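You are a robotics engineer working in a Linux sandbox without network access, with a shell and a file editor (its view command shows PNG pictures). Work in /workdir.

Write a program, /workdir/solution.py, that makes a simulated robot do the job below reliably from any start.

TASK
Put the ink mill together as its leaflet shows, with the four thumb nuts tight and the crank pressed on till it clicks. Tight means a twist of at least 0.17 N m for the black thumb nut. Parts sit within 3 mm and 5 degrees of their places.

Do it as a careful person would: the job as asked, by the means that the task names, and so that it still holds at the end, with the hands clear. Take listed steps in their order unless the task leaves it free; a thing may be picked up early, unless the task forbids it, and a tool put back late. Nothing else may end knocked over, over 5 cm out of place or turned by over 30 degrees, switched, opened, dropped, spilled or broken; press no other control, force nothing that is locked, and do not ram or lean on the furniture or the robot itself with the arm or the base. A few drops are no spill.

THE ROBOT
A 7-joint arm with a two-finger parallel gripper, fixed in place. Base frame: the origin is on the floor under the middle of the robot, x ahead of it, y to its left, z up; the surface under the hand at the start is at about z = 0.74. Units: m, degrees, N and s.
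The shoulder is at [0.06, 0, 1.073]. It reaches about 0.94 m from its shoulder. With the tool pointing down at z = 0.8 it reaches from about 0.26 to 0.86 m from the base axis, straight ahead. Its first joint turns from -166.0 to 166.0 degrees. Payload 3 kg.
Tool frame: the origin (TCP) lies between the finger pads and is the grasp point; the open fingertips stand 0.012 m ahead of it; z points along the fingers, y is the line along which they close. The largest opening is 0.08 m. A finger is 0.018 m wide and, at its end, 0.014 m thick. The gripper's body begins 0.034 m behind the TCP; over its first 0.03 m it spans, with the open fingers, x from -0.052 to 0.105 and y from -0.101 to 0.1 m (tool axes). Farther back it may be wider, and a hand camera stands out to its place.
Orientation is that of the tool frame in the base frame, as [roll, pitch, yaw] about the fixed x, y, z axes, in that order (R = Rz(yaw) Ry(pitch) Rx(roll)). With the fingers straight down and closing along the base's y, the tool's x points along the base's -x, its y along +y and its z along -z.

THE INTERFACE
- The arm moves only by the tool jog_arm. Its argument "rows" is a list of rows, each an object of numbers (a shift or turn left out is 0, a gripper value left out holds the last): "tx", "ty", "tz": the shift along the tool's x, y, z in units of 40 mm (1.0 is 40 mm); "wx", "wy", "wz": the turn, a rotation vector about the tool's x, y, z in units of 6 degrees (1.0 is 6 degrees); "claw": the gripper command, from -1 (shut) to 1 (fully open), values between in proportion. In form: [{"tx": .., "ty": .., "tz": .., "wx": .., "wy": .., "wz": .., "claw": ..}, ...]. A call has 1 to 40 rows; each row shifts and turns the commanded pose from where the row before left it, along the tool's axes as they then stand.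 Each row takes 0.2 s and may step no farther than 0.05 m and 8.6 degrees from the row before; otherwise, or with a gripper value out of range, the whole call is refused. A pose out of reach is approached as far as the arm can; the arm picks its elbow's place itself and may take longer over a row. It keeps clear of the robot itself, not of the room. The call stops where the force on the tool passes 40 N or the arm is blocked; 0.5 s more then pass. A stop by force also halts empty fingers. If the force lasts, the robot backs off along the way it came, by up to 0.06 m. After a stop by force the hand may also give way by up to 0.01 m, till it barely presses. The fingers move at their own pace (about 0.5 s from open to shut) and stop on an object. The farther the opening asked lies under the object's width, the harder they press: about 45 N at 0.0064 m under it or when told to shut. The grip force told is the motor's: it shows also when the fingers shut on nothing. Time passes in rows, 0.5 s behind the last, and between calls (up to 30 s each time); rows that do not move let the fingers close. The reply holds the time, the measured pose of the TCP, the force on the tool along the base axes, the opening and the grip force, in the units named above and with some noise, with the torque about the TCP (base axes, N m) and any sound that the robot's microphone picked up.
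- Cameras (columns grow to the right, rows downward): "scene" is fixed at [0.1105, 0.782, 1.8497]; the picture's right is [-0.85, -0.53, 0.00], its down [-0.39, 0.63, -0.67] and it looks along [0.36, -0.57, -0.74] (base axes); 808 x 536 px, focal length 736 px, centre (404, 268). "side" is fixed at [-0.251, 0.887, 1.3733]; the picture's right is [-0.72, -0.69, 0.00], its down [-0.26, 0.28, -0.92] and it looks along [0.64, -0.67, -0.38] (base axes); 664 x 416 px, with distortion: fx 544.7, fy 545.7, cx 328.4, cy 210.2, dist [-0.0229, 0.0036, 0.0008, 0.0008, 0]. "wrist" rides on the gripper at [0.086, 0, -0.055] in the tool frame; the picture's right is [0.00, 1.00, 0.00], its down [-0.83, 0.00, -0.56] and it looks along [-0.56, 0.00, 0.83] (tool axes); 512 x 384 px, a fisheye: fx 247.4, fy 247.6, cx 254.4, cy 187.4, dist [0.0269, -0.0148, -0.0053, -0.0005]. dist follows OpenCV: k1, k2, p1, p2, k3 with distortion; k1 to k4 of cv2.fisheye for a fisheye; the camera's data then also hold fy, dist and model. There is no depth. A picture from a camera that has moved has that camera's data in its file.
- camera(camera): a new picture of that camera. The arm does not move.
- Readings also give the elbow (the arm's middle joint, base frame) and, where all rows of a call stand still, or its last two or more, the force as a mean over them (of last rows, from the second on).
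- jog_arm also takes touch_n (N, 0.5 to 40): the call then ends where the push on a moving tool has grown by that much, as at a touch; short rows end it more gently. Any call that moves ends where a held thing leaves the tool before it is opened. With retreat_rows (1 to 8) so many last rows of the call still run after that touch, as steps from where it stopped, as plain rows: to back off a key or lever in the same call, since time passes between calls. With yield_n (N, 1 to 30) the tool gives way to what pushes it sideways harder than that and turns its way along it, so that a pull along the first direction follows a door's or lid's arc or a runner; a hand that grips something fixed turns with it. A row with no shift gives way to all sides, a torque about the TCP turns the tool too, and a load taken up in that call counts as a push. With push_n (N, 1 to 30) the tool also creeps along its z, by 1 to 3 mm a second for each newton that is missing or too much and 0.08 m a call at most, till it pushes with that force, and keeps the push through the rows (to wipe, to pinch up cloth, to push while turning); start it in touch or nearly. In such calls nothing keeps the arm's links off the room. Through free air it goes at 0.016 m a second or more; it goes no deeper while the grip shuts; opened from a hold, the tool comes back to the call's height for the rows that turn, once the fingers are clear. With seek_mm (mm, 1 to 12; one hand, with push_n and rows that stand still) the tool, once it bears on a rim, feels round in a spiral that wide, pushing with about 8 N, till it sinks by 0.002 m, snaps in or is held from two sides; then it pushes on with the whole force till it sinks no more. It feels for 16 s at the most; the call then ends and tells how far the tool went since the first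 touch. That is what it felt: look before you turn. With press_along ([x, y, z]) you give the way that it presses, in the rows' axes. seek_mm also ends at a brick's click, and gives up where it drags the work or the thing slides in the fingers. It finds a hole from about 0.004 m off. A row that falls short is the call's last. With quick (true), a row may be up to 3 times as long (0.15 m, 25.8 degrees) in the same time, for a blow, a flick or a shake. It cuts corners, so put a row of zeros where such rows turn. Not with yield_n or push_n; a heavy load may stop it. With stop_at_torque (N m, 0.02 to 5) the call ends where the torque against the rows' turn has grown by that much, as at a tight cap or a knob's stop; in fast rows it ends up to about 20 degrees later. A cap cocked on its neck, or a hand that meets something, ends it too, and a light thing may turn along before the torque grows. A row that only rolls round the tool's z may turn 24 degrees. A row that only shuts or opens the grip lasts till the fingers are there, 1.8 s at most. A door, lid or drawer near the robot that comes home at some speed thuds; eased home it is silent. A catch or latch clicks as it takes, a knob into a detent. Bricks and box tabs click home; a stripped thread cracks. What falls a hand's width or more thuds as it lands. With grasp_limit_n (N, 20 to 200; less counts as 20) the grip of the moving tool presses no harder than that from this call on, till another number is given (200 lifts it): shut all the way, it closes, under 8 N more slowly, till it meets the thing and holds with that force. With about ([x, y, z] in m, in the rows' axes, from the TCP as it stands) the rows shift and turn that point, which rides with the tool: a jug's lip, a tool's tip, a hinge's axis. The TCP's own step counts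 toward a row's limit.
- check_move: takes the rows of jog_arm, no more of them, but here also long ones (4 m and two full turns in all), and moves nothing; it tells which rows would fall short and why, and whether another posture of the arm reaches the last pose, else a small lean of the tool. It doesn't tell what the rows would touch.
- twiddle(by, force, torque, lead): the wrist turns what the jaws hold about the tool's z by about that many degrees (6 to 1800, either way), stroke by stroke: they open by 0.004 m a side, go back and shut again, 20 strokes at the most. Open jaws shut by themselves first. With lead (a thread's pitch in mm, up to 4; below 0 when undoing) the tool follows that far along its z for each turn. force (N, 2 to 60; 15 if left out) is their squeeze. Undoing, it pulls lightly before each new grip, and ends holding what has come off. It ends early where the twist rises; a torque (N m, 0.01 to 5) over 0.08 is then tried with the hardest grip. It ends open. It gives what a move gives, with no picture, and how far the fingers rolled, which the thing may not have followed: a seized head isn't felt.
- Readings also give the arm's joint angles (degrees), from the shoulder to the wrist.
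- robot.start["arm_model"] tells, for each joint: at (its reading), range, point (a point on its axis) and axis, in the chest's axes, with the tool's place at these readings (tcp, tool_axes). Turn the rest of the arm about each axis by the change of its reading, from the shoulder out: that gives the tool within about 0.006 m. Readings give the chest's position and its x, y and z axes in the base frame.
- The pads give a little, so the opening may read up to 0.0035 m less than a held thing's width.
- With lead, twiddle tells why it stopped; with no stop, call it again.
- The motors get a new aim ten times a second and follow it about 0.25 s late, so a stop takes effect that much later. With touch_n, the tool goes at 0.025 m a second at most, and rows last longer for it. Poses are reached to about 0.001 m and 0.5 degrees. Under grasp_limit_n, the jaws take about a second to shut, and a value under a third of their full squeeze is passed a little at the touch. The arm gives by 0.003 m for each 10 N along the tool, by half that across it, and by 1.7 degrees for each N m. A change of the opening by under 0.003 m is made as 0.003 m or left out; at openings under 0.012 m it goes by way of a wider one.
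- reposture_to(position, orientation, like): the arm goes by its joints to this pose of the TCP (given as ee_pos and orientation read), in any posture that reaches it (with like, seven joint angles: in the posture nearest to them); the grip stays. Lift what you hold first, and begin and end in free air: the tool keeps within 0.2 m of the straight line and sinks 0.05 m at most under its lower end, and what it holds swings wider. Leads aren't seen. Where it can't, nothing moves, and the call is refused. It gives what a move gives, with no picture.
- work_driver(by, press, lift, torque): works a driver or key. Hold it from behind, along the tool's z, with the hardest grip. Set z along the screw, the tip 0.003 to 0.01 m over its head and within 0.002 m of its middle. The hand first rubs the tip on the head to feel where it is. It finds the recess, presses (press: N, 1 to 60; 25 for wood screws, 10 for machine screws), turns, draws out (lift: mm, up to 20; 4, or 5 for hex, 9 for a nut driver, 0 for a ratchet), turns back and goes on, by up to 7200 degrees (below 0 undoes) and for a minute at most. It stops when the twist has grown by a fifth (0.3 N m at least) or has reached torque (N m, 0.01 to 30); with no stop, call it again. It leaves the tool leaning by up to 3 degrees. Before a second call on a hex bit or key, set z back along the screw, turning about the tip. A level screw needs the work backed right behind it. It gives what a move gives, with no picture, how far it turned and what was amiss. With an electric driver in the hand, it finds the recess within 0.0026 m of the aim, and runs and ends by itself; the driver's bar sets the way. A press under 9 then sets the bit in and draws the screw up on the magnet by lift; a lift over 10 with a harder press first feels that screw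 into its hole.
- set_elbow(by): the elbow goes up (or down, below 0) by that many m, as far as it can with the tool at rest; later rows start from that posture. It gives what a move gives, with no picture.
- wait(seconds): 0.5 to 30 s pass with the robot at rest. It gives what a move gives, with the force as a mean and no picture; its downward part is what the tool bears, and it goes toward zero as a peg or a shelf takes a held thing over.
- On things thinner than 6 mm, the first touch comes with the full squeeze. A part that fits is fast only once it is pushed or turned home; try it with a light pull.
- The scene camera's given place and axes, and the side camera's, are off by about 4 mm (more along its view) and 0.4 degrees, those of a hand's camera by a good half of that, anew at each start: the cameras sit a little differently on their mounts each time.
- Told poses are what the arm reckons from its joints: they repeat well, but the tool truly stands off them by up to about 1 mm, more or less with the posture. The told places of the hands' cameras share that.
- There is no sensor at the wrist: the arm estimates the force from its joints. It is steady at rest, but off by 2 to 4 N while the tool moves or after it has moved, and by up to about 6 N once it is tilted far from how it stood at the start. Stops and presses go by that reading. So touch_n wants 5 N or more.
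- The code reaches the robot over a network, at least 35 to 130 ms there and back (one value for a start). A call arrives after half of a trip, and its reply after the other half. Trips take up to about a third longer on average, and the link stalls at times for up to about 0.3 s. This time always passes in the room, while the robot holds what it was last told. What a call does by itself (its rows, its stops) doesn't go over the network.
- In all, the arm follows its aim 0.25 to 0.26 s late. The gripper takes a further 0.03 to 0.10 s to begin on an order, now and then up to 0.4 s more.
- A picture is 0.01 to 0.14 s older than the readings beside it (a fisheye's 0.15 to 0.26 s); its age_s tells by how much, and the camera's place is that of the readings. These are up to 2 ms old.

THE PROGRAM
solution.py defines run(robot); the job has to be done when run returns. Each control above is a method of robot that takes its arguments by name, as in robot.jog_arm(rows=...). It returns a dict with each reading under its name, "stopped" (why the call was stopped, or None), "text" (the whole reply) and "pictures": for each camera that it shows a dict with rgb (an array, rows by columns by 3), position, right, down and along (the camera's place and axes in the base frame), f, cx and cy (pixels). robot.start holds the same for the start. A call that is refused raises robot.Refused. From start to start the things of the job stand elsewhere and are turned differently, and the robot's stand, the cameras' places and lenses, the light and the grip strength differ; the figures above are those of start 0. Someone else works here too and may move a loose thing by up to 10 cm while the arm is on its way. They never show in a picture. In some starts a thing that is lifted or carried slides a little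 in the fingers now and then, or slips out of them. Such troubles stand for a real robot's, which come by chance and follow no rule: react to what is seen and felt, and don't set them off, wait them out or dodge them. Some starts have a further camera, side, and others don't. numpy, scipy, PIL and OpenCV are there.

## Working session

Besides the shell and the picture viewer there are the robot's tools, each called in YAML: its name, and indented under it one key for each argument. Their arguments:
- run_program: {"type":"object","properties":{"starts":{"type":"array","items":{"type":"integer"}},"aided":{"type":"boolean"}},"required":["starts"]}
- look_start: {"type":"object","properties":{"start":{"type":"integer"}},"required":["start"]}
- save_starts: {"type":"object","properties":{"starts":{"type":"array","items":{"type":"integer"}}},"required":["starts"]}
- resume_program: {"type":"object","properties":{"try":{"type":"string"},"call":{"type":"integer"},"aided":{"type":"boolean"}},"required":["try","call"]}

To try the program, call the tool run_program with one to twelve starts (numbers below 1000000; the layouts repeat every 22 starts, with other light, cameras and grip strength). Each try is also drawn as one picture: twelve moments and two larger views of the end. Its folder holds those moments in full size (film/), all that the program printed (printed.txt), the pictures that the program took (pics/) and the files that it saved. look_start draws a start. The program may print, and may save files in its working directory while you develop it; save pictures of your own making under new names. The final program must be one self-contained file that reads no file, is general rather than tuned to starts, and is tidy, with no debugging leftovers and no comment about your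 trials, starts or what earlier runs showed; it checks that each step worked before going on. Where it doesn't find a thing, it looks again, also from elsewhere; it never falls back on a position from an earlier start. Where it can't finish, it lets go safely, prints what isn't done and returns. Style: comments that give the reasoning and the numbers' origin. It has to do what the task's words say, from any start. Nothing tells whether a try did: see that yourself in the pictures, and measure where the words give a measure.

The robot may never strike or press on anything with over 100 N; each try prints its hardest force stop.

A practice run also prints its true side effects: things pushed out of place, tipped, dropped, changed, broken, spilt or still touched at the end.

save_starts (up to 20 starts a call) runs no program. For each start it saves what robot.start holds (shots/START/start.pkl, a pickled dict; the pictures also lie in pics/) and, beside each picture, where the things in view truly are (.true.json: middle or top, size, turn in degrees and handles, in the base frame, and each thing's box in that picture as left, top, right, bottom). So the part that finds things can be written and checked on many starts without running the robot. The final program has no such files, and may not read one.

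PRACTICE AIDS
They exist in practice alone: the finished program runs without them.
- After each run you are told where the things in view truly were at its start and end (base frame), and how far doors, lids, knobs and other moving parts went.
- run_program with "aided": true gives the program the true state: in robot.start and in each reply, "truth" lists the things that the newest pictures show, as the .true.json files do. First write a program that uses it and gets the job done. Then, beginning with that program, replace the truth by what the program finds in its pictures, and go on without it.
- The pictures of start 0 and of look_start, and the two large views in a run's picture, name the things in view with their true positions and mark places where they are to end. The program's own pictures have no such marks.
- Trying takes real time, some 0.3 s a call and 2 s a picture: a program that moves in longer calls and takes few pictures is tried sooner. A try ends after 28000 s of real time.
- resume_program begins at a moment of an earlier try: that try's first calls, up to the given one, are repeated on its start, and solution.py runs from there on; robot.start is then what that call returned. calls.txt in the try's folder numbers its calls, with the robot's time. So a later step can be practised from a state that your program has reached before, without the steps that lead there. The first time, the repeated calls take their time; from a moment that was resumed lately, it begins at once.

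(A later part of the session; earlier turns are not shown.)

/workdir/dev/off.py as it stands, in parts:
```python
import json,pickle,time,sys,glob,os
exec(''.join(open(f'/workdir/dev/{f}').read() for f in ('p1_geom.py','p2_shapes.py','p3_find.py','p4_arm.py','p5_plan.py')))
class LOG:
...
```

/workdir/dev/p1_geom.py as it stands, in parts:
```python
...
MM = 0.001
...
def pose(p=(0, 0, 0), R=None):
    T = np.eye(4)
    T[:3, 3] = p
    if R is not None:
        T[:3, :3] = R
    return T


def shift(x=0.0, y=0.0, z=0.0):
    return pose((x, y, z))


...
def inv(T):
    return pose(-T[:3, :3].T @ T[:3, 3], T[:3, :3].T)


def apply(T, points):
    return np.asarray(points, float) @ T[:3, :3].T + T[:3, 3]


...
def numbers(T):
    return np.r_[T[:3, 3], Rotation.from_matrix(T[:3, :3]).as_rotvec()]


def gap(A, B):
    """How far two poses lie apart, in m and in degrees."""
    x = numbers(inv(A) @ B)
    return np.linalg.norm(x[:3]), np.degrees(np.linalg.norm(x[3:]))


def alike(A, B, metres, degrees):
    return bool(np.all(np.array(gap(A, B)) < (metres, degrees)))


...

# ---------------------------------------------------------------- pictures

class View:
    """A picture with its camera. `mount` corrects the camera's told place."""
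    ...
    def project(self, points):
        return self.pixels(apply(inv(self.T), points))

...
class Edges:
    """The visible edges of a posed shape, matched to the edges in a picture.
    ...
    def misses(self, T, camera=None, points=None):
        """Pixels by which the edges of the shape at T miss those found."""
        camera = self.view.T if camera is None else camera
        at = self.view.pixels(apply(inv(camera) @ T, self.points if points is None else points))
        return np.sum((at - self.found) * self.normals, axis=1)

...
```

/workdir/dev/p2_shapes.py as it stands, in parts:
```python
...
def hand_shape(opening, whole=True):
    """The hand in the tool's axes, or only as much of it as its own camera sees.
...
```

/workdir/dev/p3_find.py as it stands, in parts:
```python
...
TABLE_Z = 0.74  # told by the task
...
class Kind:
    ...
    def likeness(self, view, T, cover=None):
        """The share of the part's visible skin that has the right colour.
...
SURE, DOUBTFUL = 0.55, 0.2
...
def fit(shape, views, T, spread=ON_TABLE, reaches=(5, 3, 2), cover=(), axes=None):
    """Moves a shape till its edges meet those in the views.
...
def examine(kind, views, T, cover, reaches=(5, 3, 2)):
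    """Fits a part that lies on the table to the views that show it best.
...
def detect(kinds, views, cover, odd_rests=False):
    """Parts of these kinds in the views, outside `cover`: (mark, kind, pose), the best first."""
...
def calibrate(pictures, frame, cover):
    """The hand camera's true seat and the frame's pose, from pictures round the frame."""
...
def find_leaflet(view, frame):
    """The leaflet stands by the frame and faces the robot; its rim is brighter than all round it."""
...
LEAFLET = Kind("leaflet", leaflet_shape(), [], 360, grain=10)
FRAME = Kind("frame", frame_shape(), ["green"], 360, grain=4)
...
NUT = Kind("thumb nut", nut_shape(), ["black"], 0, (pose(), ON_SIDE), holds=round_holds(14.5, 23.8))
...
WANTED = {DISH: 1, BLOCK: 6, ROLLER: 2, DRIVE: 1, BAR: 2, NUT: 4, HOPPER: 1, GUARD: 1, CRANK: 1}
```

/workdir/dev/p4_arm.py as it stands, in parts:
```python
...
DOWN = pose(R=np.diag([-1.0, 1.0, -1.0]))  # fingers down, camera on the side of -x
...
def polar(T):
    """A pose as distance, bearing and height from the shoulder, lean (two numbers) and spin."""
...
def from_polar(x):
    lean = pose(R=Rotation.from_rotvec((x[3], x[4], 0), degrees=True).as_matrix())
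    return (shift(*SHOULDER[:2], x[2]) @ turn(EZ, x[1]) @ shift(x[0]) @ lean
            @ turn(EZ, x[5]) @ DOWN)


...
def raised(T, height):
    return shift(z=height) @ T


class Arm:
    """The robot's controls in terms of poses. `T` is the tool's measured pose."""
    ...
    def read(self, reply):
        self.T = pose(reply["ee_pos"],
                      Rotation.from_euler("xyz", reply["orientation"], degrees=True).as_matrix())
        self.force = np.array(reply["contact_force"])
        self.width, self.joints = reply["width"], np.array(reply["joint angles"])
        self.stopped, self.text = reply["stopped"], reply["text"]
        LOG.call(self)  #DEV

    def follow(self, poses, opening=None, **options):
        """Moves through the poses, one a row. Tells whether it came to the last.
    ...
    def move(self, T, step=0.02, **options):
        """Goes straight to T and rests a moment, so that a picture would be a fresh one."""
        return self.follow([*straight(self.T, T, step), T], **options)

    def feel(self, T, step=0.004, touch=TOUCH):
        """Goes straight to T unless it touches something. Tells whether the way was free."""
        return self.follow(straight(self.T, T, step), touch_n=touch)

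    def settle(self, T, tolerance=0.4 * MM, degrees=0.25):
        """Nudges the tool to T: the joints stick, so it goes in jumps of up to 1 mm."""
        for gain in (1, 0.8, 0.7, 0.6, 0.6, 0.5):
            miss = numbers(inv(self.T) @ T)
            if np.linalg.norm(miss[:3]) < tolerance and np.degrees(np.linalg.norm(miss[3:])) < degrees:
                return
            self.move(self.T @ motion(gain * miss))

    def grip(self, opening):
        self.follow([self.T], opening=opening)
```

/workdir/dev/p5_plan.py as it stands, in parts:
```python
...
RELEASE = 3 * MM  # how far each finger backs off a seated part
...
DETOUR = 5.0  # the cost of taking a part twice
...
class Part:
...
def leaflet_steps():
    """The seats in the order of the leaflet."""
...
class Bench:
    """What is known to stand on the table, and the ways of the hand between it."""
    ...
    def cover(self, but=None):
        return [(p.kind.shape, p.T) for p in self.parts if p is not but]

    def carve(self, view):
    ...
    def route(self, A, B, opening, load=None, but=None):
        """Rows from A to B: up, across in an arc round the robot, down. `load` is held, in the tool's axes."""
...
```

```bash
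cd /workdir/dev; sed -i '/LOG.call(self)/d' p4_arm.py; cat > p6_job.py <<'E'


# ---------------------------------------------------------------- the job

HOVER = 0.055  # over a grip: the fingertips clear the part and the camera is near it
IN_HAND = (3 * MM, 0.5 * MM, 3 * MM, 0.02, 0.15, 0.02)  # the pads fix all but three freedoms
NEARLY_THERE = (2 * MM, 2 * MM, 1.5 * MM, 0.003, 0.003, 0.005)  # the arm's own errors


class Trouble(Exception):
    """A step didn't work."""


class Job:
    def __init__(self, robot):
        self.robot, self.arm = robot, Arm(robot)
        self.camera = inv(self.arm.T) @ View(robot.start["pictures"]["wrist"]).told
        self.mount, self.bench = pose(), None
        self.held = self.in_hand = None  # the part in the jaws and its pose in the tool's axes

    # ------------------------------------------------------------ looking and going

    def view(self, picture):
        view = View(picture, self.mount)
        view.tool = view.told @ inv(self.camera)
        view.cover = [(hand_shape(round(self.arm.width, 3), False), view.tool)]
        return view

    def look(self):
        return self.view(self.robot.camera(camera="wrist")["pictures"]["wrist"])

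    def look_from_afar(self):
        return View(self.robot.camera(camera="scene")["pictures"]["scene"])

    def go(self, T, opening=None):
        load = None if self.held is None else apply(self.in_hand, self.held.kind.shape.corners)
        poses = self.bench.route(self.arm.T, T, max(self.arm.width, opening or 0), load, self.held)
        if poses is None:
            raise Trouble("there is no free way for the hand")
        if not self.arm.follow(poses, opening):
            raise Trouble("the arm was stopped on its way")

    def locate(self):
        """Finds the frame, calibrates the hand's camera on it and then finds the parts."""
        pictures = self.robot.start["pictures"]
        scene = View(pictures["scene"])
        found = detect([FRAME], [scene], []) or detect([FRAME], [self.view(pictures["wrist"])], [])
        frame = found[0][2]
        self.bench = Bench(frame, find_leaflet(scene, frame))
        r, bearing = polar(frame @ DOWN)[:2]
        round_it = []
        for spin in (-90, 0, 90, 180):
            self.go(from_polar((r, bearing, TABLE_Z + 0.15, 0, 0, spin)), 0.08)
            round_it.append(self.robot.camera(camera="wrist")["pictures"]["wrist"])
        self.mount, frame, support = calibrate(
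            round_it, frame, lambda v: [(hand_shape(0.08, False), v.told @ inv(self.camera))])
        note("calibrated", numbers(self.mount), support)  #DEV
        self.bench.frame.T = frame
        views = [self.view(p) for p in round_it] + self.survey()
        for mark, kind, T in detect(list(WANTED), views, self.bench.cover()):
            note("found", kind.name, mark, apply(inv(frame), T[:3, 3]))  #DEV
            if mark > 0.35:
                self.bench.parts.append(Part(kind, T, mark))
        for view in [scene, *views]:
            self.bench.carve(view)

    def survey(self):
        """Pictures of the whole work area, from 0.21 m up."""
        views = []
        for x, y in ((0, 0), (0, 1), (-1, 1), (-1, 0), (-1, -1), (0, -1)):
            stop = polar(self.bench.frame.T @ shift(0.25 * x - 0.02, 0.27 * y, 0.21) @ DOWN)
            self.go(from_polar(np.r_[np.clip(stop[0], 0.32, 0.77), stop[1:]]), 0.08)
            views.append(self.look())
        return views

    # ------------------------------------------------------------ taking a part

    def approach(self, part, seat):
        """Hovers over the part and looks, till the planned grip is right under the hand."""
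        plan = self.bench.plan(part, seat)
        for _ in range(4):
            if plan is None:
                raise Trouble("the hand can't get at it")
            hover = raised(plan.grip, HOVER)
            self.go(hover, plan.opening)
            view, before = self.look(), part.T
            part.T, part.mark = examine(part.kind, [view], before, self.bench.cover(part), (12, 7, 4, 2, 2))
            note("close look", part.kind.name, part.mark, numbers(inv(before) @ part.T))  #DEV
            sketch("near", view, [(part.kind.shape, part.T)])  #DEV
            if part.mark < DOUBTFUL:
                raise Trouble("it isn't where it was")
            plan = self.bench.plan(part, seat)
            if plan and np.linalg.norm((plan.grip - hover)[:2, 3]) < 0.012 and gap(plan.grip, hover)[1] < 12:
                return plan
        raise Trouble("it can't be made out")

    def take(self, part, plan):
        note("take", plan.cost, plan.final, plan.width, plan.opening, polar(plan.grip))  #DEV
        self.arm.move(raised(plan.grip, HOVER - 0.01), opening=plan.opening)
        if not self.arm.feel(plan.grip, 0.005) and self.arm.T[2, 3] > plan.grip[2, 3] + 3 * MM:
            self.arm.move(raised(plan.grip, HOVER))
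            raise Trouble("the fingers were blocked")
        self.arm.grip(0)
        note("gripped", self.arm.width, numbers(inv(plan.grip) @ self.arm.T))  #DEV
        if abs(self.arm.width - plan.width) > 5 * MM:
            self.arm.grip(plan.opening)
            self.arm.move(raised(plan.grip, HOVER))
            raise Trouble("the fingers missed it")
        self.held, self.in_hand = part, inv(self.arm.T) @ part.T
        self.in_hand[1, 3] = (inv(plan.grip) @ part.T)[1, 3]  # the jaws have centred it
        self.arm.move(raised(self.arm.T, 0.035), 0.012)

    def check_hold(self, view):
        """Measures how the part sits in the jaws."""
        shape = self.held.kind.shape
        T, support = fit(shape, [view], view.tool @ self.in_hand, IN_HAND, (8, 5, 3, 2), axes=view.tool)
        note("in hand", support, self.held.kind.likeness(view, T, []), numbers(inv(view.tool) @ T @ inv(self.in_hand)))  #DEV
        self.in_hand = inv(view.tool) @ T
        return T

    def frame_in(self, view, cover):
        """The frame's pose as this picture has it, which takes in the arm's own errors here."""
        bench = self.bench
        T, support = fit(FRAME.shape, [view], bench.frame.T, NEARLY_THERE, (5, 3, 2),
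                         [*bench.cover(bench.frame), *cover], pose(view.tool[:3, 3]))
        note("frame", support, numbers(inv(bench.frame.T) @ T))  #DEV
        return T if support > 0.4 else bench.frame.T

    def let_go(self, opening):
        self.held.T = self.arm.T @ self.in_hand
        self.arm.grip(opening)
        self.held = None
        self.arm.move(raised(self.arm.T, 0.045), 0.01)

    # ------------------------------------------------------------ putting it down

    def put_aside(self, plan):
        down = plan.goal @ inv(self.in_hand)
        self.go(raised(down, 0.02))
        self.arm.feel(raised(down, -0.004))
        self.let_go(plan.opening)

    def put_in(self, seat, plan):
        part, bench = self.held, self.bench
        way = bench.frame.T[:3, :3] @ seat.way
        in_mill = inv(bench.frame.T) @ plan.goal

        def before(T, mm):
            return pose(-mm * MM * way) @ T

        self.go(before(plan.goal @ inv(self.in_hand), seat.entry + 8))
        bench.parts.remove(part)
        for _ in range(3):
            view = self.look()
            seen = self.check_hold(view)
            frame = self.frame_in(view, [(part.kind.shape, seen)])
            sketch("over", view, [(part.kind.shape, seen), (FRAME.shape, frame)], bench.cover(bench.frame))  #DEV
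            home = frame @ in_mill @ inv(self.in_hand)
            if alike(before(home, seat.entry + 8), self.arm.T, 3 * MM, 2):
                break
            self.arm.move(before(home, seat.entry + 8))
        bench.parts.append(part)
        self.arm.move(before(home, seat.entry + 2), 0.004)
        self.arm.settle(before(home, seat.entry + 2))
        note("settled", numbers(inv(before(home, seat.entry + 2)) @ self.arm.T))  #DEV
        self.arm.feel(before(home, seat.short - 2 * (not seat.short)), 0.003)
        left = way @ (home - self.arm.T)[:3, 3] / MM - seat.short
        note("felt", left, numbers(inv(home) @ self.arm.T), self.arm.force)  #DEV
        if left > 2 and part.kind is not NUT:
            self.arm.read(self.robot.jog_arm(rows=[{}] * 3, push_n=10, seek_mm=3,
                                             press_along=list(self.arm.T[:3, :3].T @ way)))
            left = way @ (home - self.arm.T)[:3, 3] / MM - seat.short
            note("sought", left, numbers(inv(home) @ self.arm.T), self.arm.force)  #DEV
        if part.kind is NUT:
            for _ in range(3):
                self.arm.read(self.robot.twiddle(by=1440, force=15, torque=0.22, lead=1.0))
                note("twiddled", numbers(inv(home) @ self.arm.T))  #DEV
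                break
        self.let_go(plan.width + 2 * RELEASE)
        view = self.look()
        frame = self.frame_in(view, [])
        T, support = fit(part.kind.shape, [view], frame @ in_mill, (1 * MM,) * 2 + (3 * MM,) + (0.03,) * 3, (5, 3, 2), bench.cover(part))
        note("seated", support, part.kind.likeness(view, T, bench.cover(part)), numbers(inv(frame @ in_mill) @ T))  #DEV
        sketch("in", view, [(part.kind.shape, T)], bench.cover(part))  #DEV
        part.T, part.fitted = plan.goal, True

    def fill(self, seat):
        for _ in range(3):
            loose = [p for p in self.bench.parts if p.kind is seat.kind and not p.fitted]
            loose = sorted(loose, key=lambda p: -p.mark)[:WANTED[seat.kind] - sum(p.kind is seat.kind and p.fitted for p in self.bench.parts)]
            plans = [(plan, p) for p in loose if (plan := self.bench.plan(p, seat))]
            if not plans:
                raise Trouble("the hand can't get at it")
            part = min(plans, key=lambda a: a[0].cost + DETOUR * (not a[0].final))[1]
            plan = self.approach(part, seat)
            self.take(part, plan)
            if plan.final:
                return self.put_in(seat, plan)
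            self.put_aside(plan)


def run(robot):
    robot = Logged(robot)  #DEV
    job = Job(robot)
    first = restore(job)  #DEV
    if first is None:  #DEV
        job.locate()
    for n, seat in enumerate(leaflet_steps()):
        if n < (first or 0):  #DEV
            continue  #DEV
        store(job, n)  #DEV
        try:
            job.fill(seat)
        except Trouble as trouble:
            print("Not done:", seat.kind.name, trouble)
            return
E
cat > x_dev.py <<'E'


import pickle,time,os,sys
np.set_printoptions(precision=2,suppress=True,linewidth=170)
_S=dict(calls=0,pic=0,f=None)
def _w(s):
    if _S['f'] is None: _S['f']=open('log.txt','w')
    _S['f'].write(s+'\n'); _S['f'].flush()
def _fmt(a):
    if isinstance(a,np.ndarray) and a.shape==(6,) and abs(a).max()<3.2: return '['+' '.join(f'{x:.1f}' for x in a[:3]*1000)+' | '+' '.join(f'{x:.1f}' for x in np.degrees(a[3:]))+']'
    if isinstance(a,np.ndarray): return '['+' '.join(f'{x:.3g}' for x in a.ravel())+']'
    if isinstance(a,(float,np.floating)): return f'{a:.3g}'
    if isinstance(a,(tuple,list)): return '('+' '.join(map(_fmt,a))+')'
    return str(a)
def note(*a): _w('# '+' '.join(map(_fmt,a)))
def sketch(tag,v,items,cover=()):
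    sc=2; im=np.clip(cv2.resize(v.rgb,None,fx=sc,fy=sc,interpolation=cv2.INTER_CUBIC)*1.3,0,255).astype(np.uint8)
    for k,(sh,T) in enumerate(items):
        e=Edges(v,sh,T,2,[*v.cover,*cover,*items[:k]])
        if not len(e.points): continue
        for p,m,s in zip((v.project(apply(T,e.points))+0.5)*sc-0.5,e.misses(T),e.strength):
            cv2.circle(im,(int(p[0]*16),int(p[1]*16)),8,(0,255,255) if abs(m)<1 and s>6 else (255,0,0),-1,cv2.LINE_AA,4)
    name=f"s{_S['calls']:03d}{tag}"
    cv2.imwrite(name+'.jpg',im[...,::-1]); _w('# picture '+name)
class Logged:
    def __init__(s,r): s.r=r; s.start=r.start; s.Refused=r.Refused
    def __getattr__(s,n):
        def f(**k):
            rep=getattr(s.r,n)(**k); _S['calls']+=1
            kk={a:(len(b) if a=='rows' else b) for a,b in k.items()}
            if n=='camera':
                _w(f"{_S['calls']} camera"); pickle.dump(rep['pictures'][k['camera']],open(f"c{_S['calls']:03d}.pkl",'wb'))
            elif 'ee_pos' in rep:
                extra=[l for l in rep['text'].split('\n') if l.split(':')[0] not in ('t','ee_pos','orientation','contact_force','wrist_torque','width','finger_force','joint angles','elbow','chest position','chest axes')]
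                _w(f"{_S['calls']} {n} {_fmt(list(kk.items()))} t={rep['t']} p={rep['ee_pos']} F={rep['contact_force']} M={rep['wrist_torque']} w={rep['width']} g={rep['finger_force']} q={[round(x) for x in rep['joint angles']]} {' / '.join(extra)}")
            else: _w(f"{_S['calls']} {n} {rep['text']}")
            return rep
        return f
_K={k.name:k for k in [*WANTED,FRAME,LEAFLET]}
class _P(pickle.Pickler):
    def persistent_id(s,o): return o.name if isinstance(o,Kind) else None
class _U(pickle.Unpickler):
    def persistent_load(s,n): return _K[n]
def store(job,n):
    b=job.bench; note('======== step',n,'call',_S['calls'],'cpu',time.process_time())
    d={k:v for k,v in vars(job).items() if k not in('robot','arm','bench','seats')}
    bb={k:v for k,v in vars(b).items() if k not in('parts','frame')}
    _P(open(f'state{n}.pkl','wb')).dump((n,_S['calls'],d,bb,[vars(p) for p in b.parts]))
def load_state(job,path):
    n,calls,d,bb,parts=_U(open(path,'rb')).load()
    vars(job).update(d); job.bench=b=Bench.__new__(Bench); vars(b).update(bb); b.parts=[Part(**p) for p in parts]; b.frame=b.parts[0]
    return n,calls
def restore(job):
    if job.robot.start['t']<0.5 or not RESUME: return None
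    n,_S['calls']=load_state(job,RESUME)
    return n
E
cat > build.py <<'E'
import sys,re
parts=['p1_geom.py','p2_shapes.py','p3_find.py','p4_arm.py','p5_plan.py','p6_job.py']
s=''.join(open('/workdir/dev/'+f).read() for f in parts)
if sys.argv[1:]==['final']:
    s=''.join(l for l in s.splitlines(True) if not l.rstrip().endswith('#DEV'))
else:
    resume=f'/workdir/runs/{sys.argv[1]}/state{sys.argv[2]}.pkl' if sys.argv[1:] else None
    s+=open('/workdir/dev/x_dev.py').read()+f'RESUME={resume!r}\n'
    if resume:
        s=s.replace('View(robot.start["pictures"]["wrist"]).told','pose()')
        ns={}; exec(s,ns); print('resume at call',ns['_U'](open(resume,'rb')).load()[1])
open('/workdir/solution.py','w').write(s); compile(s,'solution.py','exec')
E
python build.py
```

```text
(no output)
```

run_program:
  starts: [2]

```text
start 2: the program ran to its end; ended at 176 s after 86 calls; force stops 0; side effects: none; picture: runs/007_start2/film.png
truly, at the start (base frame, m): blue catch dish middle [0.518, -0.132, 0.748], turned -166.0 degrees; brass bearing block middle [0.533, 0.005, 0.751], turned 39.0 degrees; brass bearing block middle [0.629, 0.434, 0.751], turned -175.0 degrees; brass bearing block middle [0.649, 0.498, 0.751], turned 91.0 degrees; brass bearing block middle [0.653, 0.254, 0.751], turned 59.0 degrees; brass bearing block middle [0.699, 0.292, 0.751], turned -78.0 degrees; brass bearing block middle [0.513, 0.247, 0.751], turned -177.0 degrees; white roller middle [0.673, -0.132, 0.764], turned -170.0 degrees; white roller middle [0.796, -0.112, 0.764], turned -170.0 degrees; grey drive roller middle [0.733, -0.13, 0.764], turned 9.0 degrees; cap bar middle [0.391, 0.273, 0.751], turned 43.0 degrees; cap bar middle [0.814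, 0.396, 0.751], turned 141.0 degrees; copper hopper middle [0.788, 0.126, 0.758], turned 76.0 degrees; red gear guard middle [0.713, -0.245, 0.777], turned -88.0 degrees; black thumb nut middle [0.581, 0.37, 0.748], turned 64.0 degrees; black thumb nut middle [0.614, 0.208, 0.748], turned 11.0 degrees
truly, at the end (base frame, m): blue catch dish middle [0.629, 0.085, 0.763], turned -89.0 degrees; brass bearing block middle [0.533, 0.005, 0.751], turned 39.0 degrees; brass bearing block middle [0.629, 0.434, 0.751], turned -175.0 degrees; brass bearing block middle [0.649, 0.498, 0.751], turned 91.0 degrees; brass bearing block middle [0.719, 0.258, 0.751], turned 59.0 degrees; brass bearing block middle [0.704, 0.026, 0.797], turned -90.0 degrees; brass bearing block middle [0.667, 0.026, 0.797], turned -90.0 degrees; white roller middle [0.673, -0.132, 0.764], turned -170.0 degrees; white roller middle [0.796, -0.112, 0.764], turned -170.0 degrees; grey drive roller middle [0.733, -0.13, 0.764], turned 9.0 degrees; cap bar middle [0.391, 0.273, 0.751], turned 43.0 degrees; cap bar middle [0.814, 0.396, 0.751], turned 141.0 degrees; copper hopper middle [0.788, 0.126, 0.758], turned 76.0 degrees; red gear guard middle [0.713, -0.245, 0.777], turned -88.0 degrees; black thumb nut middle [0.581, 0.37, 0.748], turned 64.0 degrees; black thumb nut middle [0.614, 0.208, 0.748], turned 11.0 degrees
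Not done: bearing block it isn't where it was
```

```bash
cd /workdir/runs/007_start2; ls | head -80 | tr '\n' ' '; sed -n '/step 0/,$p' log.txt | cut -c1-260
```

```text
c002.pkl c004.pkl c006.pkl c008.pkl c010.pkl c012.pkl c014.pkl c016.pkl c018.pkl c020.pkl c022.pkl c028.pkl c040.pkl c042.pkl c048.pkl c050.pkl c062.pkl c064.pkl c070.pkl c072.pkl c084.pkl c086.pkl calls.txt film film.png log.txt pics printed.txt s022near.jpg s028over.jpg s040in.jpg s042near.jpg s048over.jpg s050over.jpg s062in.jpg s064near.jpg s070over.jpg s072over.jpg s084in.jpg s086near.jpg solution.py state0.pkl state1.pkl state2.pkl state3.pkl # ======== step 0 call 20 cpu 17.5
21 jog_arm ((rows 11)) t=54.6 p=[0.5149, -0.1347, 0.8148] F=[0.7, -1.3, 1.1] M=[0.15, 0.06, 0.06] w=0.068 g=0.0 q=[-2, 18, -13, 142, 11, 21, -37] joints allow a turn about the tool's z of: [190.0, -220.0]
22 camera
# close look dish 0.531 [0.9 -0.1 -0.0 | 0.0 -0.0 1.5]
# picture s022near
# take 0.753 True 0.054 0.068 [0.473 -16.4 0.76 0 -0 30.7]
23 jog_arm ((rows 2)) t=56.1 p=[0.5139, -0.1342, 0.8048] F=[-0.4, -1.4, 0.8] M=[0.15, 0.13, 0.01] w=0.068 g=0.0 q=[-3, 19, -12, 142, 12, 20, -39] joints allow a turn about the tool's z of: [190.0, -220.0]
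24 jog_arm ((rows 9) (touch_n 6)) t=58.4 p=[0.5142, -0.1337, 0.76] F=[0.6, 0.1, 1.7] M=[0.02, 0.12, -0.02] w=0.068 g=0.0 q=[-6, 27, -8, 140, 15, 14, -42] joints allow a turn about the tool's z of: [200.0, -220.0]
25 jog_arm ((rows 1)) t=59.9 p=[0.5141, -0.1337, 0.7598] F=[1.5, -0.5, 1.4] M=[-0.02, 0.12, -0.04] w=0.053 g=42.7 q=[-6, 27, -8, 140, 15, 14, -42] mean force: [1.11, -0.06, 1.41] / joints allow a turn about the tool's z of: [200.0, -220.0]
# gripped 0.053 [-0.1 0.1 0.2 | -0.0 -0.1 -0.0]
26 jog_arm ((rows 4)) t=61.2 p=[0.5136, -0.1335, 0.7946] F=[-0.3, -1.2, 0.6] M=[0.09, 0.16, -0.05] w=0.053 g=42.6 q=[-4, 21, -11, 141, 12, 19, -40] joints allow a turn about the tool's z of: [190.0, -220.0]
27 jog_arm ((rows 21)) t=66.0 p=[0.6297, 0.0785, 0.7818] F=[0.3, 0.3, -0.1] M=[-0.01, 0.1, 0.05] w=0.053 g=42.8 q=[7, 33, 0, 120, 0, 27, -82] joints allow a turn about the tool's z of: [240.0, -160.0]
28 camera
# in hand 0.302 (0.601 1) [0.3 0.8 -1.0 | -1.1 -1.2 -0.0]
# frame 0.473 [-0.3 -0.3 -0.2 | 0.1 0.0 0.0]
# picture s028over
29 jog_arm ((rows 3)) t=67.3 p=[0.6304, 0.0792, 0.7777] F=[0.7, -1.2, 6.5] M=[0.27, 0.46, 0.11] w=0.053 g=43.3 q=[8, 33, 0, 120, -2, 26, -81] joints allow a turn about the tool's z of: [240.0, -160.0]
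30 jog_arm ((rows 2)) t=68.2 p=[0.6306, 0.0786, 0.7756] F=[-0.9, -0.6, 9.8] M=[0.34, 0.6, 0.06] w=0.053 g=43.5 q=[9, 34, -1, 120, -2, 25, -80] joints allow a turn about the tool's z of: [240.0, -170.0]
31 jog_arm ((rows 2)) t=69.2 p=[0.6306, 0.0785, 0.7755] F=[1.5, -1.6, 9.8] M=[0.35, 0.58, 0.01] w=0.053 g=42.7 q=[9, 34, -1, 120, -2, 25, -80] joints allow a turn about the tool's z of: [240.0, -170.0]
32 jog_arm ((rows 2)) t=70.1 p=[0.6306, 0.0786, 0.7754] F=[1.7, -1.5, 9.7] M=[0.37, 0.57, -0.01] w=0.053 g=42.8 q=[9, 34, -1, 120, -2, 25, -80] joints allow a turn about the tool's z of: [240.0, -170.0]
33 jog_arm ((rows 2)) t=71.1 p=[0.6309, 0.0789, 0.775] F=[1.4, -1.4, 10.3] M=[0.44, 0.47, -0.12] w=0.053 g=43.0 q=[9, 34, -1, 121, -2, 25, -80] joints allow a turn about the tool's z of: [240.0, -170.0]
34 jog_arm ((rows 2)) t=72.0 p=[0.6307, 0.0788, 0.7749] F=[0.3, -1.2, 10.1] M=[0.38, 0.4, -0.03] w=0.053 g=43.3 q=[9, 34, -1, 121, -2, 25, -80] joints allow a turn about the tool's z of: [240.0, -170.0]
35 jog_arm ((rows 2)) t=73.0 p=[0.6307, 0.0788, 0.7745] F=[1.7, -1.8, 9.7] M=[0.43, 0.34, -0.05] w=0.053 g=43.1 q=[8, 34, 0, 120, -2, 25, -80] joints allow a turn about the tool's z of: [240.0, -170.0]
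# settled [-0.0 -0.4 0.2 | -0.0 -0.1 0.1]
36 jog_arm ((rows 3) (touch_n 6)) t=74.0 p=[0.6304, 0.0795, 0.7747] F=[1.0, -0.8, 3.7] M=[0.07, 0.29, 0.0] w=0.053 g=43.3 q=[9, 34, -1, 120, -2, 25, -80] joints allow a turn about the tool's z of: [240.0, -170.0] / stopped in row 2: the force on the tool chang
# felt 6.05 [-0.6 -0.2 -6.1 | -0.0 0.4 0.0] [1 -0.8 3.7]
37 jog_arm ((rows 3) (push_n 10) (seek_mm 3) (press_along (-0.0241 0.0181 1))) t=91.0 p=[0.6293, 0.08, 0.7743] F=[4.7, 0.3, 6.3] M=[0.43, 0.18, -0.23] w=0.053 g=43.4 q=[7, 34, 1, 121, -4, 24, -80] mean force: [1.35, -0.64, 8.43] / joints allow a turn about the
# sought 5.65 [-1.1 0.9 -5.7 | 0.5 -0.1 -1.2] [4.7 0.3 6.3]
38 jog_arm ((rows 1)) t=92.4 p=[0.6293, 0.0798, 0.7743] F=[1.1, -1.0, 1.0] M=[0.27, 0.15, -0.11] w=0.0602 g=0.1 q=[7, 34, 1, 121, -4, 24, -80] mean force: [1.39, -0.97, 1.0] / joints allow a turn about the tool's z of: [240.0, -160.0]
39 jog_arm ((rows 6)) t=94.2 p=[0.6275, 0.0797, 0.8155] F=[-0.9, 0.5, -0.3] M=[0.04, 0.09, 0.02] w=0.0602 g=0.0 q=[8, 28, 0, 123, -4, 29, -79] joints allow a turn about the tool's z of: [240.0, -160.0]
40 camera
# frame 0.624 [0.1 -0.1 -0.1 | 0.1 0.1 -0.0]
# seated 0.729 (0.557 0.908) [0.3 -0.1 2.9 | -3.8 0.9 0.9]
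# picture s040in
# ======== step 1 call 40 cpu 19.1
41 jog_arm ((rows 23)) t=101.1 p=[0.6996, 0.2895, 0.8099] F=[-0.4, -1.2, 0.2] M=[0.04, 0.06, -0.13] w=0.0292 g=0.0 q=[8, 48, 19, 89, -20, 46, -157] joints allow a turn about the tool's z of: [310.0, -60.0]
42 camera
# close look bearing block 0.674 [1.4 1.4 -0.0 | 0.0 0.0 -0.7]
# picture s042near
# take 0.513 True 0.0148 0.0288 [0.704 24.4 0.755 0 -0 167]
43 jog_arm ((rows 2)) t=102.4 p=[0.7003, 0.2912, 0.8004] F=[0.7, -0.6, 2.2] M=[0.06, 0.08, 0.04] w=0.0292 g=0.0 q=[9, 50, 19, 88, -20, 46, -156] joints allow a turn about the tool's z of: [310.0, -60.0]
44 jog_arm ((rows 10) (touch_n 6)) t=104.9 p=[0.7012, 0.2911, 0.7552] F=[0.0, -1.2, 1.5] M=[0.26, 0.01, 0.03] w=0.0292 g=0.1 q=[10, 55, 17, 86, -21, 42, -155] joints allow a turn about the tool's z of: [310.0, -60.0]
45 jog_arm ((rows 1)) t=105.9 p=[0.7011, 0.2912, 0.7553] F=[-0.1, -1.1, 1.3] M=[0.25, 0.01, 0.03] w=0.0146 g=42.8 q=[10, 55, 17, 86, -21, 42, -155] mean force: [-0.04, -1.15, 1.43] / joints allow a turn about the tool's z of: [310.0, -60.0]
# gripped 0.0146 [0.5 0.0 -0.3 | -0.1 0.4 -0.2]
46 jog_arm ((rows 4)) t=107.2 p=[0.7007, 0.2912, 0.7902] F=[1.2, -1.1, -0.4] M=[0.13, 0.23, -0.08] w=0.0146 g=42.8 q=[9, 51, 19, 88, -21, 45, -155] joints allow a turn about the tool's z of: [310.0, -60.0]
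47 jog_arm ((rows 14)) t=110.6 p=[0.7031, 0.0251, 0.831] F=[-0.5, -1.4, 0.6] M=[0.09, 0.07, -0.02] w=0.0146 g=43.5 q=[-12, 36, 16, 106, -15, 40, -168] joints allow a turn about the tool's z of: [330.0, -60.0]
48 camera
# in hand 0.849 (0.9 1) [1.6 -0.0 -0.3 | -0.1 -3.6 0.0]
# frame 0.56 [-0.4 0.1 0.1 | -0.0 0.2 -0.0]
# picture s048over
49 jog_arm ((rows 2)) t=111.6 p=[0.7028, 0.0242, 0.8297] F=[-0.2, -1.9, 1.7] M=[0.39, 0.18, -0.06] w=0.0146 g=43.4 q=[-12, 35, 15, 109, -16, 34, -167] joints allow a turn about the tool's z of: [330.0, -60.0]
50 camera
# in hand 0.815 (0.911 1) [0.2 -0.0 -0.4 | -0.2 -0.8 -0.0]
# frame 0.6 [-0.0 0.1 -0.0 | -0.0 0.2 -0.0]
# picture s050over
51 jog_arm ((rows 3)) t=112.9 p=[0.7031, 0.0249, 0.8229] F=[-0.4, -2.7, 1.0] M=[0.12, 0.04, -0.06] w=0.0146 g=42.5 q=[-12, 36, 15, 109, -16, 32, -167] joints allow a turn about the tool's z of: [330.0, -60.0]
52 jog_arm ((rows 2)) t=113.9 p=[0.7016, 0.0248, 0.8239] F=[-0.2, -1.8, 1.1] M=[0.08, -0.03, -0.03] w=0.0146 g=43.1 q=[-13, 36, 15, 110, -16, 32, -168] joints allow a turn about the tool's z of: [330.0, -60.0]
53 jog_arm ((rows 2)) t=114.8 p=[0.7023, 0.0241, 0.8227] F=[0.2, -1.5, 0.7] M=[0.12, -0.03, 0.07] w=0.0146 g=43.0 q=[-12, 36, 15, 109, -16, 32, -167] joints allow a turn about the tool's z of: [330.0, -60.0]
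54 jog_arm ((rows 2)) t=115.8 p=[0.7023, 0.025, 0.8236] F=[0.7, -0.9, 0.3] M=[0.07, 0.2, 0.0] w=0.0146 g=43.5 q=[-13, 36, 15, 109, -16, 32, -168] joints allow a turn about the tool's z of: [330.0, -60.0]
55 jog_arm ((rows 2)) t=116.7 p=[0.7024, 0.0254, 0.8235] F=[0.7, -0.9, 0.2] M=[0.0, 0.21, -0.03] w=0.0146 g=43.4 q=[-13, 36, 15, 109, -16, 32, -167] joints allow a turn about the tool's z of: [330.0, -60.0]
56 jog_arm ((rows 2)) t=117.7 p=[0.7025, 0.0241, 0.8236] F=[0.0, -1.1, 1.0] M=[0.09, 0.26, -0.04] w=0.0146 g=43.3 q=[-12, 36, 15, 109, -16, 32, -167] joints allow a turn about the tool's z of: [330.0, -60.0]
57 jog_arm ((rows 2)) t=118.6 p=[0.7025, 0.0241, 0.8235] F=[0.0, -0.8, 0.9] M=[0.07, 0.24, -0.03] w=0.0146 g=42.7 q=[-12, 36, 15, 109, -16, 32, -167] joints allow a turn about the tool's z of: [330.0, -60.0]
# settled [0.1 0.6 -0.1 | -0.4 -0.0 0.0]
58 jog_arm ((rows 9) (touch_n 6)) t=120.5 p=[0.7042, 0.0248, 0.8114] F=[5.2, -0.4, -0.2] M=[0.03, 0.12, -0.03] w=0.0146 g=42.6 q=[-12, 37, 15, 109, -17, 31, -167] joints allow a turn about the tool's z of: [330.0, -60.0] / stopped in row 7: the force on the to
# felt 12 [2.8 -0.1 -11.8 | 0.2 0.4 0.1] [5.2 -0.4 -0.2]
59 jog_arm ((rows 3) (push_n 10) (seek_mm 3) (press_along (-0.0861 0.00551 0.996))) t=123.4 p=[0.7049, 0.0248, 0.8015] F=[1.6, -0.5, 0.9] M=[-0.01, 0.21, 0.01] w=0.0146 g=42.8 q=[-12, 39, 15, 107, -17, 33, -167] mean force: [2.85, -1.16, 5.76] / joints allow a
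# sought 2.12 [2.7 -0.1 -1.9 | 0.1 -1.3 -0.2] [1.6 -0.5 0.9]
60 jog_arm ((rows 1)) t=124.7 p=[0.7049, 0.0248, 0.8015] F=[0.6, -0.4, 1.0] M=[-0.02, 0.13, 0.05] w=0.0204 g=0.0 q=[-12, 39, 15, 107, -17, 33, -167] mean force: [0.77, -0.52, 1.08] / joints allow a turn about the tool's z of: [330.0, -60.0]
61 jog_arm ((rows 6)) t=126.4 p=[0.7045, 0.0247, 0.8465] F=[-0.1, 1.0, -0.2] M=[-0.07, 0.09, -0.1] w=0.0204 g=0.0 q=[-14, 34, 17, 108, -15, 37, -168] joints allow a turn about the tool's z of: [330.0, -60.0]
62 camera
# frame 0.651 [-0.2 0.1 -0.0 | -0.0 0.2 -0.0]
# seated 0.818 (0.957 0.677) [0.6 0.3 0.5 | -0.3 -2.4 -0.4]
# picture s062in
# ======== step 2 call 62 cpu 21.3
63 jog_arm ((rows 21)) t=132.8 p=[0.5134, 0.2442, 0.8092] F=[-1.0, 0.9, 0.2] M=[0.0, -0.07, 0.11] w=0.0286 g=0.0 q=[16, 23, 11, 134, -11, 24, -57] joints allow a turn about the tool's z of: [220.0, -190.0]
64 camera
# close look bearing block 0.843 [-0.7 0.8 -0.0 | 0.0 -0.0 -0.6]
# picture s064near
# take 0.513 True 0.0148 0.0288 [0.514 28.3 0.755 0 -0 64.2]
65 jog_arm ((rows 2)) t=134.1 p=[0.5121, 0.2435, 0.8002] F=[-0.1, 0.7, 0.0] M=[-0.04, 0.14, 0.07] w=0.0286 g=0.0 q=[16, 24, 10, 134, -11, 23, -56] joints allow a turn about the tool's z of: [220.0, -190.0]
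66 jog_arm ((rows 10) (touch_n 6)) t=136.6 p=[0.5118, 0.2441, 0.7555] F=[1.3, 0.8, 1.4] M=[-0.06, 0.18, -0.03] w=0.0286 g=0.0 q=[20, 31, 7, 132, -12, 18, -55] joints allow a turn about the tool's z of: [230.0, -190.0]
67 jog_arm ((rows 1)) t=137.7 p=[0.5117, 0.2443, 0.7552] F=[1.2, 0.5, 1.2] M=[-0.05, 0.16, -0.04] w=0.0146 g=43.2 q=[20, 31, 7, 132, -12, 18, -55] mean force: [1.26, 0.42, 1.24] / joints allow a turn about the tool's z of: [230.0, -190.0]
# gripped 0.0146 [-0.6 0.8 -0.2 | -0.1 0.3 -0.1]
68 jog_arm ((rows 4)) t=139.1 p=[0.5117, 0.2435, 0.7903] F=[0.8, -0.2, 1.3] M=[-0.08, 0.21, -0.08] w=0.0146 g=42.3 q=[18, 25, 9, 133, -11, 22, -56] joints allow a turn about the tool's z of: [220.0, -190.0]
69 jog_arm ((rows 21)) t=143.8 p=[0.6659, 0.024, 0.8291] F=[-0.3, 0.7, -0.1] M=[-0.06, -0.01, -0.2] w=0.0146 g=43.1 q=[-12, 31, 15, 115, -13, 35, -168] joints allow a turn about the tool's z of: [330.0, -70.0]
70 camera
# in hand 0.832 (0.84 1) [0.0 -0.0 -0.6 | 0.1 -4.6 -0.0]
# frame 0.608 [0.0 0.2 -0.3 | 0.0 0.1 -0.0]
# picture s070over
71 jog_arm ((rows 2)) t=144.9 p=[0.6663, 0.0247, 0.8297] F=[0.6, 0.1, -0.5] M=[0.01, 0.15, -0.01] w=0.0146 g=42.3 q=[-12, 30, 14, 118, -15, 29, -168] joints allow a turn about the tool's z of: [330.0, -70.0]
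72 camera
# in hand 0.851 (0.814 1) [0.1 0.1 -0.1 | -0.2 -0.1 -0.6]
# frame 0.672 [0.4 -0.1 -0.1 | -0.2 0.0 0.0]
# picture s072over
73 jog_arm ((rows 3)) t=146.2 p=[0.6657, 0.0254, 0.8231] F=[1.1, -1.8, 0.2] M=[0.37, 0.11, -0.03] w=0.0146 g=43.0 q=[-11, 31, 13, 118, -16, 27, -166] joints allow a turn about the tool's z of: [330.0, -70.0]
74 jog_arm ((rows 2)) t=147.1 p=[0.6664, 0.0243, 0.8241] F=[0.0, -1.2, 1.4] M=[0.1, 0.2, -0.04] w=0.0146 g=42.5 q=[-12, 31, 14, 118, -15, 28, -166] joints allow a turn about the tool's z of: [330.0, -70.0]
75 jog_arm ((rows 2)) t=148.1 p=[0.6665, 0.0245, 0.8228] F=[0.3, -1.6, 1.6] M=[0.14, 0.16, -0.01] w=0.0146 g=42.9 q=[-12, 31, 13, 118, -15, 28, -166] joints allow a turn about the tool's z of: [330.0, -70.0]
76 jog_arm ((rows 2)) t=149.0 p=[0.667, 0.0252, 0.8238] F=[1.3, -0.7, 1.6] M=[0.06, 0.23, 0.08] w=0.0146 g=43.0 q=[-12, 31, 13, 118, -15, 27, -166] joints allow a turn about the tool's z of: [330.0, -70.0]
77 jog_arm ((rows 2)) t=149.9 p=[0.6658, 0.0251, 0.8237] F=[1.1, -0.6, 1.4] M=[0.2, 0.19, -0.02] w=0.0146 g=43.0 q=[-12, 31, 14, 118, -15, 28, -166] joints allow a turn about the tool's z of: [330.0, -70.0]
78 jog_arm ((rows 2)) t=150.9 p=[0.6661, 0.0249, 0.8235] F=[0.6, -0.6, 0.1] M=[0.08, 0.17, -0.07] w=0.0146 g=42.7 q=[-11, 31, 13, 118, -16, 28, -166] joints allow a turn about the tool's z of: [330.0, -70.0]
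79 jog_arm ((rows 2)) t=151.8 p=[0.6662, 0.0249, 0.8236] F=[0.4, -0.3, 0.1] M=[0.06, 0.16, -0.07] w=0.0146 g=43.1 q=[-11, 31, 13, 118, -16, 28, -166] joints allow a turn about the tool's z of: [330.0, -70.0]
# settled [-0.1 -0.0 -0.0 | -0.3 0.1 -0.0]
80 jog_arm ((rows 9) (touch_n 6)) t=154.1 p=[0.6682, 0.0248, 0.8061] F=[1.8, -1.6, -1.0] M=[0.14, 0.19, 0.0] w=0.0146 g=43.2 q=[-11, 33, 13, 117, -16, 27, -166] joints allow a turn about the tool's z of: [330.0, -70.0] / stopped in row 8: the force on the tool
# felt 6.53 [2.5 0.1 -6.3 | -0.0 -0.4 -0.0] [1.8 -1.6 -1]
81 jog_arm ((rows 3) (push_n 10) (seek_mm 3) (press_along (-0.0809 -0.00318 0.997))) t=163.4 p=[0.6682, 0.0251, 0.8014] F=[1.2, -2.1, 2.3] M=[0.24, 0.32, 0.1] w=0.0146 g=43.7 q=[-12, 34, 14, 115, -16, 29, -166] mean force: [3.11, -2.47, 7.89] / joints allow a 
# sought 1.83 [2.1 -0.2 -1.7 | -0.1 -2.2 -0.5] [1.2 -2.1 2.3]
82 jog_arm ((rows 1)) t=164.3 p=[0.6682, 0.0251, 0.8013] F=[1.9, -1.5, 1.8] M=[0.24, 0.3, 0.1] w=0.0204 g=0.1 q=[-12, 34, 14, 115, -16, 29, -166] mean force: [1.72, -1.7, 1.99] / joints allow a turn about the tool's z of: [330.0, -70.0]
83 jog_arm ((rows 6)) t=166.1 p=[0.6681, 0.0251, 0.8465] F=[0.0, 0.2, 0.3] M=[0.03, 0.1, -0.11] w=0.0204 g=0.0 q=[-14, 29, 16, 116, -14, 34, -168] joints allow a turn about the tool's z of: [330.0, -70.0]
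84 camera
# frame 0.739 [0.2 -0.2 -0.1 | -0.1 0.1 0.0]
# seated 0.735 (0.915 0.73) [-0.7 -0.4 0.6 | 0.3 1.8 -0.2]
# picture s084in
# ======== step 3 call 84 cpu 23.4
85 jog_arm ((rows 37)) t=175.4 p=[0.6538, 0.2519, 0.8092] F=[0.0, -0.2, 1.5] M=[-0.02, 0.15, 0.04] w=0.0286 g=0.0 q=[35, 39, -12, 105, 12, 38, 46] joints allow a turn about the tool's z of: [90.0, -290.0]
86 camera
# close look bearing block 0 [2.4 -5.3 0.0 | 0.0 0.0 3.4]
# picture s086near
```

```bash
cd /workdir/dev; cat > mont.py <<'E'
import sys,cv2,glob,numpy as np
run=glob.glob(f'/workdir/runs/{sys.argv[1]}*')[0]; cols=int(sys.argv[2]); ims=[]
crop=None
for n in sys.argv[3:]:
    if ',' in n: crop=[float(x) for x in n.split(',')]; continue
    im=cv2.imread(sorted(glob.glob(f'{run}/{n}*'))[0])
    if crop:
        x,y,w,h=map(int,crop[:4]); im=im[y:y+h,x:x+w]
        if len(crop)>4: im=cv2.resize(im,None,fx=crop[4],fy=crop[4],interpolation=cv2.INTER_AREA if crop[4]<1 else cv2.INTER_CUBIC)
    cv2.putText(im,n,(4,16),0,0.55,(0,255,255),1); ims.append(im)
while len(ims)%cols: ims.append(np.zeros_like(ims[0]))
cv2.imwrite('/workdir/pics/a.png',np.vstack([np.hstack(ims[i:i+cols]) for i in range(0,len(ims),cols)]))
E
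python mont.py 007_start2 2 162,150,700,560 s022 s028 s040 s048
```

```text
(no output)
```

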